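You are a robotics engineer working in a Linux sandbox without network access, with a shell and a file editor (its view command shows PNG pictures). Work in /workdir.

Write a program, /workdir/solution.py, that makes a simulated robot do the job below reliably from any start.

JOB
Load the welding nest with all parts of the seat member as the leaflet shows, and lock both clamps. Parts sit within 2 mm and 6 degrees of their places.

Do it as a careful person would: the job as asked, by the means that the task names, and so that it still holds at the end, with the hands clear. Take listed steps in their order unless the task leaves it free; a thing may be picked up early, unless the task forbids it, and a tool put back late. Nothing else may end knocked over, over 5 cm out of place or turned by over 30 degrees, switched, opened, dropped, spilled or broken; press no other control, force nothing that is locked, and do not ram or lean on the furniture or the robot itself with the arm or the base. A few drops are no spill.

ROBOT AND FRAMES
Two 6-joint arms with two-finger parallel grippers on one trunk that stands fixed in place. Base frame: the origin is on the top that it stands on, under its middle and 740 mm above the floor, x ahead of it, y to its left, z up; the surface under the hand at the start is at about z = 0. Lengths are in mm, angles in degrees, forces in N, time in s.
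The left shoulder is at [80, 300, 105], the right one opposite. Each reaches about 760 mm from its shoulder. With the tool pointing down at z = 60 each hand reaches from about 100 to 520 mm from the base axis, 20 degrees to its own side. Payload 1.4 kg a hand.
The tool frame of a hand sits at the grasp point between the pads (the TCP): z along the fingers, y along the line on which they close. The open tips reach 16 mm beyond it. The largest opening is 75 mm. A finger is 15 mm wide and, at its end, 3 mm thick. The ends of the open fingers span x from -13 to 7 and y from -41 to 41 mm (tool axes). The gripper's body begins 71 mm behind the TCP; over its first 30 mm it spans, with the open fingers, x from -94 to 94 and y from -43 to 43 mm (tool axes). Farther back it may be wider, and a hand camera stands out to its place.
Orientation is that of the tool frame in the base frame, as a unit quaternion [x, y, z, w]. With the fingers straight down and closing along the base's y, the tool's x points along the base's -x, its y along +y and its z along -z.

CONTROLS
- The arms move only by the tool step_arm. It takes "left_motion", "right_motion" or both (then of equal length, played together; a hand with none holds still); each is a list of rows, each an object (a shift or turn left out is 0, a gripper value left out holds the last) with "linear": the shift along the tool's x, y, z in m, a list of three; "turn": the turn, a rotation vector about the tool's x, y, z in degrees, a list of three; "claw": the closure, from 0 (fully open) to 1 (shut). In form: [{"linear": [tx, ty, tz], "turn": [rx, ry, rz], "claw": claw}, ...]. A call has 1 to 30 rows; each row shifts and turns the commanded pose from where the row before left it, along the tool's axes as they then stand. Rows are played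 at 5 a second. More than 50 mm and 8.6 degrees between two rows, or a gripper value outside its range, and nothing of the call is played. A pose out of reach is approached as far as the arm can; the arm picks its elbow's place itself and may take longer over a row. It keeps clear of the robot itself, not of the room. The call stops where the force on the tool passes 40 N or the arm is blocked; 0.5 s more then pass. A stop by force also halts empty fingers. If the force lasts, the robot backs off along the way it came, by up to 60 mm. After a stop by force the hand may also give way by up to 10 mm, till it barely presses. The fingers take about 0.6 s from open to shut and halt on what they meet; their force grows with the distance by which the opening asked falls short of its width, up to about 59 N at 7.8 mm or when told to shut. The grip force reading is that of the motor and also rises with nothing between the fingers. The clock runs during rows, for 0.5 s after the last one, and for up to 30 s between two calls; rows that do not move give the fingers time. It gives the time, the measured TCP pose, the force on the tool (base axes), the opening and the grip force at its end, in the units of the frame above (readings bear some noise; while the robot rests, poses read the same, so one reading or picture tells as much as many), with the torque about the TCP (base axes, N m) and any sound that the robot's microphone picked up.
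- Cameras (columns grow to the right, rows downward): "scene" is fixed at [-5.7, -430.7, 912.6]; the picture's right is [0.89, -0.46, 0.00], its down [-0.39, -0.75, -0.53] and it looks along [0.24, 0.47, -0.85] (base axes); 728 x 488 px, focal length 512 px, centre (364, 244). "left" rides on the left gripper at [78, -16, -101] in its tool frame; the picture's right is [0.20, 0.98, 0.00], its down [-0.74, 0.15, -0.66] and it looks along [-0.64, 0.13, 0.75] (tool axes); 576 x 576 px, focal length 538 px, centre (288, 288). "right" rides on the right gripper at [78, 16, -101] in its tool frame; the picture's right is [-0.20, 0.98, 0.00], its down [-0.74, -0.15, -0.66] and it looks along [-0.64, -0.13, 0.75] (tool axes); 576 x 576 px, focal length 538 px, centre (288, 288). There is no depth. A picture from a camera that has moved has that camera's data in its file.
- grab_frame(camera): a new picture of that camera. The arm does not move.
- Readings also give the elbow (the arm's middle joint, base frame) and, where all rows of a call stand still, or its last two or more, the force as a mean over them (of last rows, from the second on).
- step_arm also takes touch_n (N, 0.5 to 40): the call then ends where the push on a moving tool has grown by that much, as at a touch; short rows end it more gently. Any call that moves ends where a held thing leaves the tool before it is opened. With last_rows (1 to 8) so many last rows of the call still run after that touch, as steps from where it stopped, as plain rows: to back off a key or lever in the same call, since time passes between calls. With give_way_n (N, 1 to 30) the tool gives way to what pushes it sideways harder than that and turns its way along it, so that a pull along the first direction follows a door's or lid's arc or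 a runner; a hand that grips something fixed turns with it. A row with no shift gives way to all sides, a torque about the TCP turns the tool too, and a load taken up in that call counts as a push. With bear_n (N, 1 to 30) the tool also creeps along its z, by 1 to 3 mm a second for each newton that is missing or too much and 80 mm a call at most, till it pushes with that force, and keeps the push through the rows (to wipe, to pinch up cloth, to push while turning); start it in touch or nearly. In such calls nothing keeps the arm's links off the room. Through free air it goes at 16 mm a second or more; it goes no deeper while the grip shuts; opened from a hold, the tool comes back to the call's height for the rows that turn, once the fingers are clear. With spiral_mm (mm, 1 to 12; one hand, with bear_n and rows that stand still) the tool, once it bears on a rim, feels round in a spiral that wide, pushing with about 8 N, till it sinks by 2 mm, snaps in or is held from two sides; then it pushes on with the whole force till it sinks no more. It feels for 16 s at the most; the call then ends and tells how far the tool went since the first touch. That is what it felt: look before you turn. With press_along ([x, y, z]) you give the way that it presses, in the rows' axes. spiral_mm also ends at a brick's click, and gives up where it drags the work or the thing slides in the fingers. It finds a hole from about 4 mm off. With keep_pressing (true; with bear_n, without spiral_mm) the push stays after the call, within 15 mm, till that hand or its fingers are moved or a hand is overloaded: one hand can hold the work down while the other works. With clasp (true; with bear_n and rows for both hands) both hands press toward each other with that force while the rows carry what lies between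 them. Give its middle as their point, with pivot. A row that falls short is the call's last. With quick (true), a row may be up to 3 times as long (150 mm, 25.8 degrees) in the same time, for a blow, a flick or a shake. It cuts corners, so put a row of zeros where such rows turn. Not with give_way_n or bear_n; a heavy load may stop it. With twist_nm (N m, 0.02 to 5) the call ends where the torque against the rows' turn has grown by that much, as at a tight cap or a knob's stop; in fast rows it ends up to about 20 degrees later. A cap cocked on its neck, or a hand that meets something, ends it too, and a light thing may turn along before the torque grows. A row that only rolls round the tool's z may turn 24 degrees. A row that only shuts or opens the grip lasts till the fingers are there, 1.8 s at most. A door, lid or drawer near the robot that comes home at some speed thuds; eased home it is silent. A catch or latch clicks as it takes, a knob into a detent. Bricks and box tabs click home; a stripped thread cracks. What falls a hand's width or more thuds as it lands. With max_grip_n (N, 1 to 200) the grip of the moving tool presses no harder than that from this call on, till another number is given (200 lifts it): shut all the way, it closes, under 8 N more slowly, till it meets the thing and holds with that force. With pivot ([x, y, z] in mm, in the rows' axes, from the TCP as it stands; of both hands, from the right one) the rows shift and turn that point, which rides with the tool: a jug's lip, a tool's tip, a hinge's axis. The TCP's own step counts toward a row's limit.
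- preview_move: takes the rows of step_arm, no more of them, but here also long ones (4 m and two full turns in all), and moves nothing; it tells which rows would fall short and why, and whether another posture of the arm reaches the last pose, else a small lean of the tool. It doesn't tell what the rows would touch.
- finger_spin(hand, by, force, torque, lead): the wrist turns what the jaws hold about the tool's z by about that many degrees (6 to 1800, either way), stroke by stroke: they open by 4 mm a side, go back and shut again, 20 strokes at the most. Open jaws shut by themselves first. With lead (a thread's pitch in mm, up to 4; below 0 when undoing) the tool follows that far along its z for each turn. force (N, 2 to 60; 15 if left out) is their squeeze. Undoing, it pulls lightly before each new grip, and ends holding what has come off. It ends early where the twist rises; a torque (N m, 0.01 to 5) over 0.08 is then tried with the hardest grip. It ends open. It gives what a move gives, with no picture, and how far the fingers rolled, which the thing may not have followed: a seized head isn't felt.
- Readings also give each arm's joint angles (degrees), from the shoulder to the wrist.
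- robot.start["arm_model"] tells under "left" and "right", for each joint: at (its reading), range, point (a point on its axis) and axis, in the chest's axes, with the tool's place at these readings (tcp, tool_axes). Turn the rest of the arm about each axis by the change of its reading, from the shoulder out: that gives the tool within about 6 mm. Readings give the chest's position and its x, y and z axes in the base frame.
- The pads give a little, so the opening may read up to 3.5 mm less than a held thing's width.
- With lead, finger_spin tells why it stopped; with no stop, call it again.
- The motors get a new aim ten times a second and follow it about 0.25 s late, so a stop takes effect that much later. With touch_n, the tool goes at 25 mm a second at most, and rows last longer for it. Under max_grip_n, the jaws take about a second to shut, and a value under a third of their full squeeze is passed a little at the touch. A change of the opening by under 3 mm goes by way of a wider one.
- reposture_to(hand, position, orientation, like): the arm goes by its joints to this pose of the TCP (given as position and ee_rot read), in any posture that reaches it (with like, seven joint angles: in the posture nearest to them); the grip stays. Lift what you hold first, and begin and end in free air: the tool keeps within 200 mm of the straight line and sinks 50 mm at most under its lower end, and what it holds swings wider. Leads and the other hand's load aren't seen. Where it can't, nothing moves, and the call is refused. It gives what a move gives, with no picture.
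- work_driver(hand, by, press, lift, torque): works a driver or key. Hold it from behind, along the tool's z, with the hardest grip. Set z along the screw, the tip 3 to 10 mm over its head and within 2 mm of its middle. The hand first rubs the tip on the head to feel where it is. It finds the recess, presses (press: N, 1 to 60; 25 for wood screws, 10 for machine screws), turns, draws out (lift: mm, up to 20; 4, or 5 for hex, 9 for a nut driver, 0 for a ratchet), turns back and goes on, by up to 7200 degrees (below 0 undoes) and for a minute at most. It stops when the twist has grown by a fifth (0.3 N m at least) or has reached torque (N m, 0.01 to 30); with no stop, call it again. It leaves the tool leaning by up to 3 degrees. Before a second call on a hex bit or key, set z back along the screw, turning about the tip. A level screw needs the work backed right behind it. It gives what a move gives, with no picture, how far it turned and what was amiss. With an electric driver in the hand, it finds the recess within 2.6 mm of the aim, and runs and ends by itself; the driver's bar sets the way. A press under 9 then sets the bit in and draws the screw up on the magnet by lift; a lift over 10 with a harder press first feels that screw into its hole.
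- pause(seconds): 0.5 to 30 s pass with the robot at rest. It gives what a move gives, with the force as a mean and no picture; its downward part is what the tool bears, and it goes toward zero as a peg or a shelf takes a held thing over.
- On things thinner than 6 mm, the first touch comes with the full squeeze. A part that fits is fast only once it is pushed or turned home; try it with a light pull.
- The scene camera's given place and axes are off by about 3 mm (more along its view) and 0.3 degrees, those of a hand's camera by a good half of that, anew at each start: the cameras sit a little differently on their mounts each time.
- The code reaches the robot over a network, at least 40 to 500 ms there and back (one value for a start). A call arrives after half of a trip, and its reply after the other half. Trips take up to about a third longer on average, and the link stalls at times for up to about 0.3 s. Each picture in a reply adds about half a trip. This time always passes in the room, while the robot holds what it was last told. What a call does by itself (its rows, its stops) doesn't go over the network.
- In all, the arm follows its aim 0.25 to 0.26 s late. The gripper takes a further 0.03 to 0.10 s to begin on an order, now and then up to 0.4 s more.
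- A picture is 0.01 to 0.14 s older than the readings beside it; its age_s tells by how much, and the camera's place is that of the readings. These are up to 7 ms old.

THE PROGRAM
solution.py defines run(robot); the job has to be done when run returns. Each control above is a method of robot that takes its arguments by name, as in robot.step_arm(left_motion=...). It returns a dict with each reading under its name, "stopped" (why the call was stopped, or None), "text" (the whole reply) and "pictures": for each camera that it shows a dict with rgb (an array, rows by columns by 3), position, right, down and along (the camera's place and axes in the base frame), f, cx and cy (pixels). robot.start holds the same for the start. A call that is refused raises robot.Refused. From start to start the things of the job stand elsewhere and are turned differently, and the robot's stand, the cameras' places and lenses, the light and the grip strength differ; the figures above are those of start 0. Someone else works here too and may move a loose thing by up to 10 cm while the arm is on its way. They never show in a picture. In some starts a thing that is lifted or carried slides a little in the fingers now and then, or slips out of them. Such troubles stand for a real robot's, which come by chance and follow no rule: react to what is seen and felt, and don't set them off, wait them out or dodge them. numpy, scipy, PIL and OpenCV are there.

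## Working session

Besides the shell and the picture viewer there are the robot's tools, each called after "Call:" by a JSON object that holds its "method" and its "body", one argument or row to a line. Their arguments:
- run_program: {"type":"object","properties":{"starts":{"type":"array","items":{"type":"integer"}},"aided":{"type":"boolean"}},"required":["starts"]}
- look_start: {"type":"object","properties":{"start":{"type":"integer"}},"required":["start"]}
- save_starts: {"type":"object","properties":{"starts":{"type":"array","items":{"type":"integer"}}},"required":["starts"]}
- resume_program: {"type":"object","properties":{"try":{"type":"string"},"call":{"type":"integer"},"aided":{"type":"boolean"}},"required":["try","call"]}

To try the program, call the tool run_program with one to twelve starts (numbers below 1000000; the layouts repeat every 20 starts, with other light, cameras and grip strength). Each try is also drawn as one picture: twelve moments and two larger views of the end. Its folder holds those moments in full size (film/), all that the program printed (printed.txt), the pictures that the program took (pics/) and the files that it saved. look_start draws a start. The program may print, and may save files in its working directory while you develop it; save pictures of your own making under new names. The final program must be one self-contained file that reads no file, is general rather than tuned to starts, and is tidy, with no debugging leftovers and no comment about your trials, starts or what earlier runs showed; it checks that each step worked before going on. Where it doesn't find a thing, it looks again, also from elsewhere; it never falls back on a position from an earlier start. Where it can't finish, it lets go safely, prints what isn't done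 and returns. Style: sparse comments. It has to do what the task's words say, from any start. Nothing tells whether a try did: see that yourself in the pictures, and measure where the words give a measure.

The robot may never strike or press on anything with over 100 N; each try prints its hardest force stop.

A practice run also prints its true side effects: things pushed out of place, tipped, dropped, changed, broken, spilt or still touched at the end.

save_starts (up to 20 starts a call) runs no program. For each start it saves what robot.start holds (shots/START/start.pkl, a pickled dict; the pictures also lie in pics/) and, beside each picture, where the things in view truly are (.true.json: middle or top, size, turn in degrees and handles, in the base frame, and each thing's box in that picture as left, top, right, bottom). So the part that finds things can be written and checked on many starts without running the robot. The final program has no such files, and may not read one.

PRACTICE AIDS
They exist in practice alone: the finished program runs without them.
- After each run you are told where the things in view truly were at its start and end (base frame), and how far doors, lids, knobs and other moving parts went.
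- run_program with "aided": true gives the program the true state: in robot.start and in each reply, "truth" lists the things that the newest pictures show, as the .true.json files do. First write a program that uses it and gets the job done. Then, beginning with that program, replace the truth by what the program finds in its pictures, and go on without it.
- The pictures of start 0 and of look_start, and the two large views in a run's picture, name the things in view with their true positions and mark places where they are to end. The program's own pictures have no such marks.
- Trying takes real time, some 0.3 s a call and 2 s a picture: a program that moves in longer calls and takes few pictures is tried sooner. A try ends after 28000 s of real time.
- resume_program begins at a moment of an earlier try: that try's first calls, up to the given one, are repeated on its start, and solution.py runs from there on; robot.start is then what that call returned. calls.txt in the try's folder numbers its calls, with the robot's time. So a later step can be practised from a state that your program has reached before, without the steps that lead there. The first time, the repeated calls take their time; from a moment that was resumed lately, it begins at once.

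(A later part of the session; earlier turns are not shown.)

Call:
{"method": "run_program", "body": {
  "starts": [17,2,5,9,10,11],
  "aided": true
}}

```text
start 17: the program ran to its end; ended at 930 s after 512 calls; force stops 0; side effects: none; picture: runs/021_start17/film.png
truly, at the start (base frame, mm): narrow channel middle [131.0, 478.0, 9.0], turned -179.0 degrees; short stiffener middle [506.0, 253.0, 16.0], turned -116.0 degrees; flanged pressing middle [423.0, 591.0, 18.0], turned 97.0 degrees; crush tube middle [127.0, 247.0, 16.0], turned 134.0 degrees; seat bracket middle [326.0, 16.0, 15.0], turned -167.0 degrees; crush tube middle [446.0, 224.0, 16.0], turned 95.0 degrees; seat bracket middle [123.0, -32.0, 15.0], turned -8.0 degrees; yellow weld nut middle [130.0, 178.0, 5.0], turned 52.0 degrees; yellow weld nut middle [325.0, -139.0, 5.0], turned 168.0 degrees; yellow weld nut middle [237.0, -114.0, 5.0], turned -156.0 degrees; yellow weld nut middle [228.0, 79.0, 5.0], turned -3.0 degrees; red nest clamp middle [367.0, 304.0, 106.0], turned to 98.0 degrees (shut -3.0, open 98.0); orange nest clamp middle [367.0, 196.0, 106.0], turned to 98.0 degrees (shut -3.0, open 98.0); leaflet middle [672.0, 291.0, 133.0], turned -90.0 degrees
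truly, at the end (base frame, mm): narrow channel middle [265.0, 250.0, 39.0], turned 90.0 degrees; flanged pressing middle [265.0, 250.0, 48.0], turned -90.0 degrees; seat bracket middle [265.0, 308.0, 82.0], turned 89.0 degrees; seat bracket middle [265.0, 192.0, 82.0], turned -90.0 degrees; yellow weld nut middle [265.0, 330.0, 74.0], turned 0.0 degrees; yellow weld nut middle [265.0, 222.0, 74.0], turned -120.0 degrees; yellow weld nut middle [265.0, 170.0, 74.0], turned -120.0 degrees; yellow weld nut middle [265.0, 278.0, 74.0], turned 179.0 degrees; red nest clamp middle [319.0, 304.0, 121.0], turned to -0.2 degrees (shut -3.0, open 98.0)
truly, parts that move: red nest clamp turns from -3 (shut) to 98 (open) degrees: 98 at the start, -0.2 to 98 on the way, -0.2 at the end; orange nest clamp turns from -3 (shut) to 98 (open) degrees: 98 at the start, -0.2 to 98 on the way, -0.2 at the end
All parts are loaded and both clamps are locked.

start 2: the program ran to its end; ended at 936 s after 579 calls; force stops 0; side effects: none; picture: runs/021_start2/film.png
truly, at the start (base frame, mm): narrow channel middle [153.0, 464.0, 9.0], turned 166.0 degrees; short stiffener middle [501.0, 517.0, 16.0], turned -34.0 degrees; flanged pressing middle [360.0, 501.0, 18.0], turned -77.0 degrees; crush tube middle [514.0, -183.0, 16.0], turned -34.0 degrees; seat bracket middle [406.0, -63.0, 15.0], turned -77.0 degrees; crush tube middle [140.0, -173.0, 16.0], turned 111.0 degrees; seat bracket middle [177.0, -75.0, 15.0], turned 3.0 degrees; yellow weld nut middle [341.0, -48.0, 5.0], turned 106.0 degrees; yellow weld nut middle [257.0, -122.0, 5.0], turned 177.0 degrees; yellow weld nut middle [261.0, -173.0, 5.0], turned 128.0 degrees; yellow weld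 nut middle [167.0, 203.0, 5.0], turned 57.0 degrees; red nest clamp middle [417.0, 254.0, 107.0], turned to 97.6 degrees (shut -3.0, open 98.0); orange nest clamp middle [417.0, 146.0, 106.0], turned to 98.0 degrees (shut -3.0, open 98.0); leaflet middle [705.0, 294.0, 133.0], turned -91.0 degrees
truly, at the end (base frame, mm): narrow channel middle [315.0, 200.0, 39.0], turned 90.0 degrees; flanged pressing middle [315.0, 200.0, 48.0], turned 90.0 degrees; seat bracket middle [315.0, 142.0, 82.0], turned -90.0 degrees; seat bracket middle [315.0, 258.0, 82.0], turned 90.0 degrees; yellow weld nut middle [315.0, 172.0, 74.0], turned -60.0 degrees; yellow weld nut middle [315.0, 120.0, 74.0], turned 180.0 degrees; yellow weld nut middle [315.0, 228.0, 74.0], turned 120.0 degrees; yellow weld nut middle [315.0, 280.0, 74.0], turned 60.0 degrees
truly, parts that move: red nest clamp turns from -3 (shut) to 98 (open) degrees: 97.6 at the start, -0.2 to 97.6 on the way, -0.2 at the end; orange nest clamp turns from -3 (shut) to 98 (open) degrees: 98 at the start, -0.2 to 98 on the way, -0.2 at the end
All parts are loaded and both clamps are locked.

start 5: the program ran to its end; ended at 384 s after 152 calls; force stops 0; side effects: none; picture: runs/021_start5/film.png
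truly, at the start (base frame, mm): narrow channel middle [66.0, 594.0, 9.0], turned 103.0 degrees; short stiffener middle [173.0, 544.0, 16.0], turned -59.0 degrees; flanged pressing middle [445.0, 565.0, 18.0], turned -105.0 degrees; crush tube middle [539.0, 293.0, 16.0], turned -169.0 degrees; seat bracket middle [174.0, 175.0, 15.0], turned -166.0 degrees; crush tube middle [437.0, 140.0, 16.0], turned 129.0 degrees; seat bracket middle [274.0, -78.0, 15.0], turned -43.0 degrees; yellow weld nut middle [382.0, 104.0, 5.0], turned -167.0 degrees; yellow weld nut middle [389.0, -3.0, 5.0], turned 125.0 degrees; yellow weld nut middle [499.0, 350.0, 5.0], turned 36.0 degrees; orange nest clamp middle [417.0, 246.0, 106.0], turned to 98.0 degrees (shut -3.0, open 98.0); red nest clamp middle [417.0, 354.0, 106.0], turned to 98.0 degrees (shut -3.0, open 98.0); leaflet middle [708.0, 313.0, 133.0], turned -85.0 degrees
truly, at the end (base frame, mm): narrow channel middle [315.0, 300.0, 39.0], turned -90.0 degrees; short stiffener middle [173.0, 544.0, 16.0], turned -59.0 degrees; flanged pressing middle [445.0, 565.0, 18.0], turned -105.0 degrees; crush tube middle [539.0, 293.0, 16.0], turned -169.0 degrees; seat bracket middle [174.0, 175.0, 15.0], turned -166.0 degrees; crush tube middle [437.0, 140.0, 16.0], turned 129.0 degrees; seat bracket middle [274.0, -78.0, 15.0], turned -43.0 degrees; yellow weld nut middle [382.0, 104.0, 5.0], turned -167.0 degrees; yellow weld nut middle [389.0, -3.0, 5.0], turned 125.0 degrees; yellow weld nut middle [499.0, 350.0, 5.0], turned 36.0 degrees; orange nest clamp middle [417.0, 246.0, 106.0], turned to 98.0 degrees (shut -3.0, open 98.0); red nest clamp middle [417.0, 354.0, 106.0], turned to 98.0 degrees (shut -3.0, open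 98.0)
truly, parts that move: orange nest clamp turns from -3 (shut) to 98 (open) degrees: 98 at the start, 98 to 98 on the way, 98 at the end; red nest clamp turns from -3 (shut) to 98 (open) degrees: 98 at the start, 98 to 98 on the way, 98 at the end
EXC 152 SystemError('dev limit')

start 9: the program ran to its end; ended at 589 s after 319 calls; force stops 0; side effects: none; picture: runs/021_start9/film.png
truly, at the start (base frame, mm): narrow channel middle [183.0, 473.0, 9.0], turned -79.0 degrees; short stiffener middle [652.0, 426.0, 16.0], turned 156.0 degrees; flanged pressing middle [364.0, 489.0, 18.0], turned -93.0 degrees; crush tube middle [525.0, 95.0, 16.0], turned -152.0 degrees; seat bracket middle [155.0, 105.0, 15.0], turned -77.0 degrees; crush tube middle [301.0, -16.0, 16.0], turned -66.0 degrees; seat bracket middle [469.0, -127.0, 15.0], turned -67.0 degrees; yellow weld nut middle [381.0, -113.0, 5.0], turned -150.0 degrees; yellow weld nut middle [396.0, -12.0, 5.0], turned 109.0 degrees; yellow weld nut middle [95.0, -6.0, 5.0], turned 9.0 degrees; red nest clamp middle [417.0, 254.0, 106.0], turned to 98.0 degrees (shut -3.0, open 98.0); orange nest clamp middle [417.0, 146.0, 106.0], turned to 98.0 degrees (shut -3.0, open 98.0)
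truly, at the end (base frame, mm): narrow channel middle [212.0, 223.0, 18.0], turned 99.0 degrees; short stiffener middle [358.0, 27.0, 16.0], turned 15.0 degrees; flanged pressing middle [364.0, 489.0, 18.0], turned -93.0 degrees; crush tube middle [263.0, 25.0, 9.0], turned 96.0 degrees; seat bracket middle [155.0, 105.0, 15.0], turned -77.0 degrees; seat bracket middle [469.0, -127.0, 15.0], turned -67.0 degrees; yellow weld nut middle [381.0, -113.0, 5.0], turned -150.0 degrees; yellow weld nut middle [301.0, -311.0, 5.0], turned -92.0 degrees; yellow weld nut middle [397.0, -14.0, 5.0], turned 110.0 degrees; yellow weld nut middle [95.0, -6.0, 5.0], turned 9.0 degrees; orange nest clamp middle [417.0, 146.0, 106.0], turned to 98.0 degrees (shut -3.0, open 98.0); red nest clamp middle [417.0, 254.0, 106.0], turned to 98.0 degrees (shut -3.0, open 98.0)
truly, parts that move: red nest clamp turns from -3 (shut) to 98 (open) degrees: 98 at the start, 98 to 98 on the way, 98 at the end; orange nest clamp turns from -3 (shut) to 98 (open) degrees: 98 at the start, 98 to 98 on the way, 98 at the end
EXC 319 SystemError('dev limit')

start 10: the program ran to its end; ended at 1127 s after 555 calls; force stops 0; side effects: none; picture: runs/021_start10/film.png
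truly, at the start (base frame, mm): narrow channel middle [106.0, 94.0, 9.0], turned -85.0 degrees; short stiffener middle [132.0, -128.0, 16.0], turned 131.0 degrees; flanged pressing middle [370.0, 95.0, 18.0], turned -92.0 degrees; crush tube middle [416.0, -517.0, 16.0], turned -10.0 degrees; seat bracket middle [264.0, -421.0, 15.0], turned -99.0 degrees; crush tube middle [343.0, -397.0, 16.0], turned 44.0 degrees; seat bracket middle [128.0, -439.0, 15.0], turned 104.0 degrees; yellow weld nut middle [383.0, -478.0, 5.0], turned 1.0 degrees; yellow weld nut middle [472.0, -524.0, 5.0], turned -157.0 degrees; yellow weld nut middle [368.0, -612.0, 5.0], turned -166.0 degrees; yellow weld nut middle [361.0, -529.0, 5.0], turned -17.0 degrees; notebook middle [730.0, 350.0, 7.0], turned -98.0 degrees; orange nest clamp middle [417.0, -254.0, 106.0], turned to 98.0 degrees (shut -3.0, open 98.0); red nest clamp middle [417.0, -146.0, 106.0], turned to 98.0 degrees (shut -3.0, open 98.0)
truly, at the end (base frame, mm): narrow channel middle [315.0, -200.0, 39.0], turned -90.0 degrees; flanged pressing middle [315.0, -200.0, 48.0], turned -90.0 degrees; seat bracket middle [315.0, -258.0, 82.0], turned -90.0 degrees; seat bracket middle [315.0, -142.0, 82.0], turned 90.0 degrees; yellow weld nut middle [315.0, -280.0, 74.0], turned 60.0 degrees; yellow weld nut middle [315.0, -228.0, 74.0], turned -60.0 degrees; yellow weld nut middle [315.0, -120.0, 74.0], turned -60.0 degrees; yellow weld nut middle [315.0, -172.0, 74.0], turned -120.0 degrees
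truly, parts that move: orange nest clamp turns from -3 (shut) to 98 (open) degrees: 98 at the start, -0.2 to 98 on the way, -0.2 at the end; red nest clamp turns from -3 (shut) to 98 (open) degrees: 98 at the start, -0.2 to 98 on the way, -0.2 at the end
All parts are loaded and both clamps are locked.

start 11: the program ran to its end; ended at 366 s after 196 calls; force stops 0; side effects: none; picture: runs/021_start11/film.png
truly, at the start (base frame, mm): narrow channel middle [44.0, 149.0, 9.0], turned 10.0 degrees; short stiffener middle [342.0, 160.0, 16.0], turned 143.0 degrees; flanged pressing middle [246.0, 337.0, 18.0], turned -24.0 degrees; crush tube middle [439.0, -106.0, 16.0], turned -146.0 degrees; seat bracket middle [123.0, -132.0, 15.0], turned 88.0 degrees; crush tube middle [493.0, -100.0, 16.0], turned -47.0 degrees; seat bracket middle [341.0, -316.0, 15.0], turned 89.0 degrees; yellow weld nut middle [469.0, -374.0, 5.0], turned 41.0 degrees; yellow weld nut middle [443.0, 37.0, 5.0], turned -74.0 degrees; yellow weld nut middle [132.0, -218.0, 5.0], turned 74.0 degrees; orange nest clamp middle [367.0, -104.0, 106.0], turned to 98.0 degrees (shut -3.0, open 98.0); red nest clamp middle [367.0, 4.0, 106.0], turned to 98.0 degrees (shut -3.0, open 98.0); notebook middle [680.0, 500.0, 7.0], turned -98.0 degrees; leaflet middle [665.0, -8.0, 133.0], turned -82.0 degrees
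truly, at the end (base frame, mm): narrow channel middle [39.0, 172.0, 9.0], turned 10.0 degrees; flanged pressing middle [246.0, 337.0, 18.0], turned -24.0 degrees; seat bracket middle [123.0, -132.0, 15.0], turned 88.0 degrees; yellow weld nut middle [469.0, -374.0, 5.0], turned 41.0 degrees; yellow weld nut middle [132.0, -218.0, 5.0], turned 74.0 degrees
truly, parts that move: orange nest clamp turns from -3 (shut) to 98 (open) degrees: 98 at the start, 98 to 98 on the way, 98 at the end; red nest clamp turns from -3 (shut) to 98 (open) degrees: 98 at the start, 98 to 98 on the way, 98 at the end
EXC 196 SystemError('dev limit')
```

```bash
cd /workdir; ls; wc -l src/*.py dev/*.py; cat dev/ev.sh; ls runs | tail -20
```

```text
dev
pics
runs
shots
solution.py
src
start0
tmp
   174 src/a_geom.py
   123 src/b_models.py
   227 src/c_vision.py
   144 src/d_chart.py
    69 src/e_filter.py
   247 src/f_arm.py
    88 src/g_room.py
   269 src/h_cell.py
   463 src/i_job.py
    21 dev/an1.py
     9 dev/an2.py
    39 dev/ba0.py
     8 dev/build.py
    30 dev/cal1.py
    22 dev/cal2.py
    19 dev/chroma1.py
    11 dev/chroma2.py
    11 dev/clr.py
    14 dev/crop.py
     9 dev/data.py
    23 dev/det1.py
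    13 dev/det2.py
     8 dev/drift.py
     9 dev/dry.py
     8 dev/ed.py
    24 dev/fake.py
     9 dev/fing.py
    38 dev/fing2.py
    19 dev/fing3.py
    27 dev/fing4.py
    15 dev/focal.py
    11 dev/fric.py
    25 dev/grip0.py
   143 dev/hooks.py
    31 dev/ident0.py
    38 dev/ident1.py
     5 dev/ident2.py
    11 dev/ident3.py
     7 dev/kick1.py
     6 dev/kick2.py
    93 dev/kin.py
    18 dev/kin0.py
    22 dev/lev0.py
    21 dev/lev1.py
    27 dev/lib.py
    14 dev/mast.py
    17 dev/mont.py
     5 dev/mv.py
    29 dev/nestfit.py
    20 dev/nestfit2.py
    51 dev/partfit.py
    29 dev/pfit.py
    30 dev/plan0.py
    24 dev/plan1.py
    25 dev/plan2.py
    13 dev/plot.py
     8 dev/sc1.py
    19 dev/score1.py
    14 dev/score2.py
    19 dev/score3.py
    10 dev/servo1.py
     8 dev/servo2.py
    10 dev/servo3.py
     7 dev/show5.py
    10 dev/t1.py
    15 dev/truth.py
    11 dev/x_clamp.py
    14 dev/x_kick.py
    14 dev/x_servo.py
     7 dev/zoom5.py
  3071 total
#!/bin/bash
# events of a run
for d in /workdir/runs/$1_start*; do echo "== $(basename $d) $(tail -1 $d/log.txt | cut -d']' -f1) pics $(ls $d/pics/*.png | wc -l) stops $(grep -c SET_DOWN $d/log.txt)"; grep "SLID\|REPLY\|TROUBLE in \(fetch\|deliver\|swing\)\|Error\|NOTE" $d/log.txt | grep -v "heard: click'\]$" | cut -c1-${2:-200} | awk '{k=$0;sub(/^[^]]*\]/,"",k);if(k!=p)print;p=k}' | head -${3:-10}; done
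cat /workdir/runs/$1_start*/log.txt | grep " settle " | awk '{split($(NF-2),a,"/"); n[a[2]]++; c[a[2]]+=$NF; if(a[1]>a[2])f[a[2]]++; if(a[1]>2.5 && a[1]>a[2])g[a[2]]++} END{for(k in n) printf "tol %s n %d calls %.1f fail %d bad %d; ", k,n[k],c[k]/n[k],f[k],g[k]; print ""}'
016_start0
016_start1
016_start4
016_start6
017_start0
018_start0
019_start3
019_start6
019_start7
019_start8
020_start17
020_start18
020_start3
020_start7
021_start10
021_start11
021_start17
021_start2
021_start5
021_start9
```

```bash
cd /workdir; cat src/a_geom.py src/b_models.py
```

```text
"""Load the seat member into the welding nest and lock both clamps.

Lengths are in mm and angles in degrees; poses are 4 x 4 matrices.
"""
import contextlib
import copy
import functools
import itertools
import math

import cv2
import numpy as np
from scipy import ndimage
from scipy.linalg import block_diag
from scipy.sparse.csgraph import dijkstra
from scipy.spatial import ConvexHull, cKDTree
from scipy.spatial.transform import Rotation

cv2.setNumThreads(1)


# ---------------------------------------------------------------- geometry

def rx(a):
    c, s = math.cos(math.radians(a)), math.sin(math.radians(a))
    return np.array([[1, 0, 0], [0, c, -s], [0, s, c]])


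def ry(a):
    c, s = math.cos(math.radians(a)), math.sin(math.radians(a))
    return np.array([[c, 0, s], [0, 1, 0], [-s, 0, c]])


def rz(a):
    c, s = math.cos(math.radians(a)), math.sin(math.radians(a))
    return np.array([[c, -s, 0], [s, c, 0], [0, 0, 1]])


def rot(v):
    return Rotation.from_rotvec(np.radians(v)).as_matrix()


def rotvec(R):
    return np.degrees(Rotation.from_matrix(R).as_rotvec())


def frame(R=None, p=(0, 0, 0)):
    T = np.eye(4)
    if R is not None:
        T[:3, :3] = R
    T[:3, 3] = p
    return T


def shift(x, y, z):
    return frame(p=(x, y, z))


def back(T, distance):
    return T @ shift(0, 0, -distance)


def up(T, height):
    return shift(0, 0, height) @ T


def inv(T):
    return frame(T[:3, :3].T, -T[:3, :3].T @ T[:3, 3])


def apply(T, points):
    return np.asarray(points, float) @ T[:3, :3].T + T[:3, 3]


def nudge(T, d):
    return T @ frame(rot(d[3:]), d[:3])


def gap(A, B):
    """The shift and turn, in A's axes, that take A to B."""
    D = inv(A) @ B
    return np.r_[D[:3, 3], rotvec(D[:3, :3])]


def yaw_of(T):
    return math.degrees(math.atan2(T[1, 0], T[0, 0]))


def wrap(a, period=360):
    return (a + period / 2) % period - period / 2


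def norm(v, axis=None):
    return np.linalg.norm(v, axis=axis)


def least(options):
    return min(options, key=lambda option: option[0])


def unit(v):
    return v / (np.linalg.norm(v, axis=-1, keepdims=True) + 1e-12)


def off_segment(points, a, b):
    t = np.clip((points - a) @ (b - a) / ((b - a) @ (b - a)), 0, 1)
    return norm(points - a - t[:, None] * (b - a), 1)


def box(x, y, z, bevel=0):
    corners = np.array(list(itertools.product(x, y, z)), float)
    inward = bevel * np.sign(corners.mean(0) - corners)
    return np.vstack([corners + inward * (1 - axis) for axis in np.eye(3)]) if bevel else corners


def turned(profile, x=0, y=0, sides=16):
    a = np.arange(sides) * 2 * np.pi / sides
    return np.vstack([np.c_[x + r * np.cos(a), y + r * np.sin(a), np.full(sides, z)] for r, z in profile])


class Solid:
    """A convex piece with its face planes and edges (both ends, both faces' normals)."""

    def __init__(self, points, material):
        points = np.asarray(points, float)
        hull = ConvexHull(points)
        self.points, self.material = points[hull.vertices], material
        self.planes = hull.equations[np.unique(hull.equations.round(4), axis=0, return_index=True)[1]]
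        self.edges = []
        for face, (corners, others) in enumerate(zip(hull.simplices, hull.neighbors)):
            for k, other in enumerate(others):
                n1, n2 = hull.equations[face, :3], hull.equations[other, :3]
                if other > face and n1 @ n2 < 0.9999:
                    self.edges.append((points[corners[k - 1]], points[corners[k - 2]], n1, n2))


class Body:
    """Convex solids, and round holes given as (centre, normal, radius). Long edges count less in a fit."""

    def __init__(self, solids, holes=(), crease=55, long_edge=500):
        self.solids, self.long_edge = solids, long_edge
        shared = {}
        for solid in solids:
            for p, q, *normals in solid.edges:
                shared.setdefault(tuple(sorted([tuple(p.round(3)), tuple(q.round(3))])), []).extend(normals)
        edges = []
        for (p, q), normals in shared.items():
            outer = [n for n in normals if all(n @ m > -0.9999 for m in normals)]
            if len(outer) >= 2 and outer[0] @ outer[1] < 0.9999:
                edges.append(np.r_[p, q, outer[0], outer[1], outer[0] @ outer[1] < math.cos(math.radians(crease))])
        for centre, normal, radius in holes:
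            side = unit(np.cross(normal, (1, 2, 3)))
            a = np.linspace(0, 2 * np.pi, 25)[:, None]
            ring = centre + radius * (np.cos(a) * side + np.sin(a) * np.cross(normal, side))
            edges += [np.r_[p, q, normal, normal, 1] for p, q in zip(ring, ring[1:])]
        self.edges = np.array(edges)
        self.points = np.vstack([s.points for s in solids])
        self.low, self.high = self.points.min(0), self.points.max(0)
        dots = np.vstack([np.linspace(e[:3], e[3:6], 2 + int(norm(e[3:6] - e[:3]) / 7)) for e in self.edges])
        self.cloud = dots[np.unique(np.rint(dots / 3), axis=0, return_index=True)[1]]

    def distance(self, points):
        """A lower bound of each point's distance from the body; negative inside."""
        return np.min([(points @ s.planes[:, :3].T + s.planes[:, 3]).max(1) for s in self.solids], 0)

    def joined(self, other, T):
        both = copy.copy(self)
        e = other.edges
        moved = np.c_[apply(T, e[:, :3]), apply(T, e[:, 3:6]), e[:, 6:9] @ T[:3, :3].T, e[:, 9:12] @ T[:3, :3].T, e[:, 12]]
        both.solids = self.solids + [Solid(apply(T, s.points), s.material) for s in other.solids]
        both.edges = np.vstack([self.edges, moved])
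        both.points = np.vstack([self.points, apply(T, other.points)])
        both.cloud = np.vstack([self.cloud, apply(T, other.cloud)])
        return both
# ---------------------------------------------------------------- models

TABLE, STEEL, BLUE, COPPER, IRON, YELLOW, RED, ORANGE, BLACK, UNSEEN = range(10)
TINTS = np.array([(-0.032, -0.012), (-0.004, -0.003), (-0.09, 0.16), (0.17, -0.19), (-0.006, -0.015),
                  (0.07, -0.28), (0.38, -0.17), (0.27, -0.34), (0, 0)])
SHEET = np.isin(np.arange(9), (STEEL, YELLOW))
OPPONENT = np.array([(0.33, 1.2, -0.6), (0.34, -1.2, -0.6), (0.33, 0, 1.2)], np.float32)

MOUNTS = {'left': frame(rot((-34.36, -27.96, 74.71)), (77.5, -16.2, -101.3)),
          'right': frame(rot((-29.48, -36.25, 96.85)), (77.5, 16.2, -102.3))}
# Sections of a finger: z, front, back, inner face, outer face.
FINGER = ((14.6, 5.7, -6.3, 0, 2.9), (-14.3, 7.5, -31, 0.7, 6.5), (-52, 8.9, -57, 2.8, 20.8), (-71, 14, -60, 2.8, 24))


@functools.lru_cache(None)
def make_fingers(width):
    rings = [[(f, i, z), (b, i, z), (b, i + 1, z), (f, o, z)] for z, f, b, i, o in FINGER]
    return Body([Solid((np.array(a + b) + (0, width / 2, 0)) * (1, side, 1), BLACK)
                 for side in (1, -1) for a, b in zip(rings, rings[1:])])


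def make_nest():
    solids = [Solid(box((-69.1, 109.3), (-135, 135), (0.6, 12), 1.8), BLUE)]
    for s in (-1, 1):
        solids += [Solid(box((-45.4, 45.4), (45.1 * s, 62.8 * s), (10, 29.7), 1.7), COPPER),
                   Solid(box((-45.4, 45.4), (91.1 * s, 108.9 * s), (10, 29.7), 1.7), IRON),
                   Solid(box((58, 95.5), (34.4 * s, 73.6 * s), (10, 69.8), 1.5), IRON)]
        solids += [Solid(turned([(7.3, 12), (7.3, 13.4)], x, 123.8 * s), IRON) for x in (-58.7, 98.5)]
        solids += [Solid([(x, 54 * s + k * y, z) for y in (6.8, 10.3)
                          for x, z in ((58.5, 69), (94, 69), (63, 102), (82, 102))], IRON) for k in (-1, 1)]
    for y in PINS:
        solids += [Solid(turned([(5, 20), (5, 76), (1.6, PIN_TOP)], 0, y), IRON),
                   Solid(turned([(9.1, 12), (9.1, 28.2)], 0, y), IRON)]
    return Body(solids)


def make_lever(colour):
    return Body([Solid(box((-81.5, 6), (-5.6, 5.6), (-5.5, 4.5), 1), IRON),
                 Solid(turned([(6.9, -23), (6.9, -16)], -72), BLACK),
                 Solid(turned([(3, -16), (3.5, 14)], -72, sides=8), IRON),
                 Solid(box((-5.7, 5.7), (-4.5, 4.5), (0, 43)), IRON),
                 Solid(turned([(9, 40.6), (9, 81.4), (6.7, 86.2), (2.7, 88.5)]), colour)])


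def pressed(length, half, level, walls, holes):
    """A sheet with its web at that level, bent down or up into walls given as (y, z, inner y, inner z)."""
    s = -1 if level else 1
    bend = [(half - 3, level, half - 3.1, level + 1.7 * s), (half - 0.9, level + 0.9 * s, half - 3, level + 1.72 * s),
            (half, level + 3 * s, half - 2.3, level + 3 * s)]
    rings = [[(x, side * y, z) for x in (-length / 2, length / 2) for y, z in (section[:2], section[2:])]
             for side in (-1, 1) for section in (bend + walls)[::side]]
    return Body([Solid(a + b, STEEL) for a, b in zip(rings, rings[1:])],
                [((x, 0, level or 1.7), UP, 5.5) for x in holes], 80, 10)


def make_bracket():
    a = np.radians([0, 30, 60, 90])
    tab = [(17.8, 0.2), *zip(11 + 6.8 * np.cos(a), 23 + 6.8 * np.sin(a))]
    return Body([Solid(box((-39.6, 46), (-17.8, 17.8), (0.3, 1.8)), STEEL),
                 Solid([(x, s * y, z) for x in (45.9, 47.9) for s in (-1, 1) for y, z in tab], STEEL)],
                [((-26, 0, 1.8), UP, 5.5), ((26, 0, 1.8), UP, 5.5),
                 ((47.9, 0, 18.3), (1, 0, 0), 5), ((45.9, 0, 18.3), (-1, 0, 0), 5)], 40, 30)


class Kind:
    """A sort of part. It looks the same after a turn by period. The fingers shut to width round the
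    point hold, with their tips at the height tips; the pins enter its holes at the height entry."""

    def __init__(self, name, body, mass, period, holes, entry, width, hold, tips, seats):
        self.name, self.body, self.mass, self.period, self.width = name, body, mass, period, width
        self.holes = np.array([(x, 0, entry) for x in holes], float)
        self.hold, self.tips = hold, tips
        self.seats = [frame(rz(yaw), (0, y, z)) for y, z, yaw in seats]
        self.rise = PIN_TOP - entry - seats[0][1]
        self.turns = [frame(rz(a)) for a in range(0, 360, period)]
        self.lying = [frame(rz(a)) for a in range(0, period, 15)]
        self.hull = Body([Solid(box(*zip(body.low, body.high)), STEEL)])
        self.core = np.linspace((body.low[0] + 9, 0, 5), (body.high[0] - 9, 0, 5), 15)
        self.material, self.reach = body.solids[0].material, body.high[0]

    def apart(self, A, B):
        """About how far the part's ends lie apart in two poses."""
        return min(norm(d[:3]) + math.radians(norm(d[3:])) * self.reach for d in (gap(A @ turn, B) for turn in self.turns))


UP = (0, 0, 1)
PINS, PIN_TOP = (-80, -28, 28, 80), 88.3
NEST = make_nest()
LEAFLET = Body([Solid([(x, y + d, z) for x in (-210, 210) for d in (0, 2) for y, z in ((-96.5, 1), (52, 263))], STEEL),
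                Solid(box((-210, 210), (-95, 96.5), (0, 1.5)), STEEL)])
CHANNEL = Kind('narrow channel', pressed(220, 22.2, 0, [(22.2, 17.8, 19.9, 17.8)], PINS),
               0.26, 180, PINS, 0, 44, (0, 0, 11), 3.5, [(0, 30, 90)])
TUBE = Kind('crush tube', Body([Solid(turned([(9, 0), (9, 31.8)], sides=24), STEEL)], [((0, 0, 31.8), UP, 5.5)]),
            0.04, 15, (0,), 0, 18, (0, 0, 23), 14, [(-80, 32, 0), (80, 32, 0)])
STIFFENER = Kind('short stiffener', pressed(88, 17.1, 31.7, [(17.1, 0, 14.8, 0)], (-28, 28)),
                 0.13, 180, (-28, 28), 30, 34, (0, 0, 24), 17, [(0, 32, 90)])
PRESSING = Kind('flanged pressing', pressed(220, 25.1, 35.8, [(25.1, 2.1, 22.8, 0.4), (42.8, 2.1, 42.8, 0.4)], PINS),
                0.5, 180, PINS, 34, 50, (0, 0, 24), 12, [(0, 30, 90)])
BRACKET = Kind('seat bracket', make_bracket(),
               0.06, 360, (-26, 26), 0, 36, (47, 0, 14), 4, [(-54, 66, -90), (54, 66, 90)])
NUT = Kind('yellow weld nut', Body([Solid(turned([(10.9, 0.3), (10.9, 9.6)], sides=6), YELLOW)], [((0, 0, 9.6), UP, 5.3)]),
           0.02, 60, (0,), 0, 19, (0, 0, 6), 2, [(y, 68, 0) for y in (-80, 80, -28, 28)])
KINDS = (CHANNEL, TUBE, STIFFENER, PRESSING, BRACKET, NUT)

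TRUNK = [((0, 0, -10), (0, 0, 35), 57), ((0, 0, 50), (-125, 0, 460), 32), ((-125, 0, 460), (-130, 0, 640), 32),
         ((-130, 0, 640), (-70, 0, 630), 78)]


@functools.lru_cache(None)
def make_hand(width, sign, shut=None):
    """Fingers (also where they shut to), their carriages and backs, rail, motor, and the camera on its boom."""
    pieces = [box((-92, 14), (s * (width / 2 + 3), s * (width / 2 + 30)), (-71, -59)) for s in (-1, 1)]
    pieces += [[(x, s * (width / 2 + y), z) for x, z in ((-5, 9), (-13, 9), (-38, -14), (-73, -59), (-40, -59)) for y in (0, 3)]
               for s in (-1, 1)]
    pieces += [box((-94, 2), (-44, 44), (-82, -70)), turned([(43, -200), (43, -80)], -47, sides=8),
               np.vstack([box((68, 100), (-33 * sign, 0), (-125, -93)), box((-10, 0), (-14, 14), (-137, -110))])]
    fingers = make_fingers(width).solids + (make_fingers(shut).solids if shut else [])
    return Body(fingers + [Solid(piece, BLACK) for piece in pieces])


def capsule_cloud(a, b, radius):
    ball = unit(np.array([p for p in itertools.product((-1, 0, 1), repeat=3) if any(p)], float))
    return (np.linspace(a, b, 2 + int(norm(np.subtract(b, a)) / 35))[:, None] + radius * ball).reshape(-1, 3)
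```

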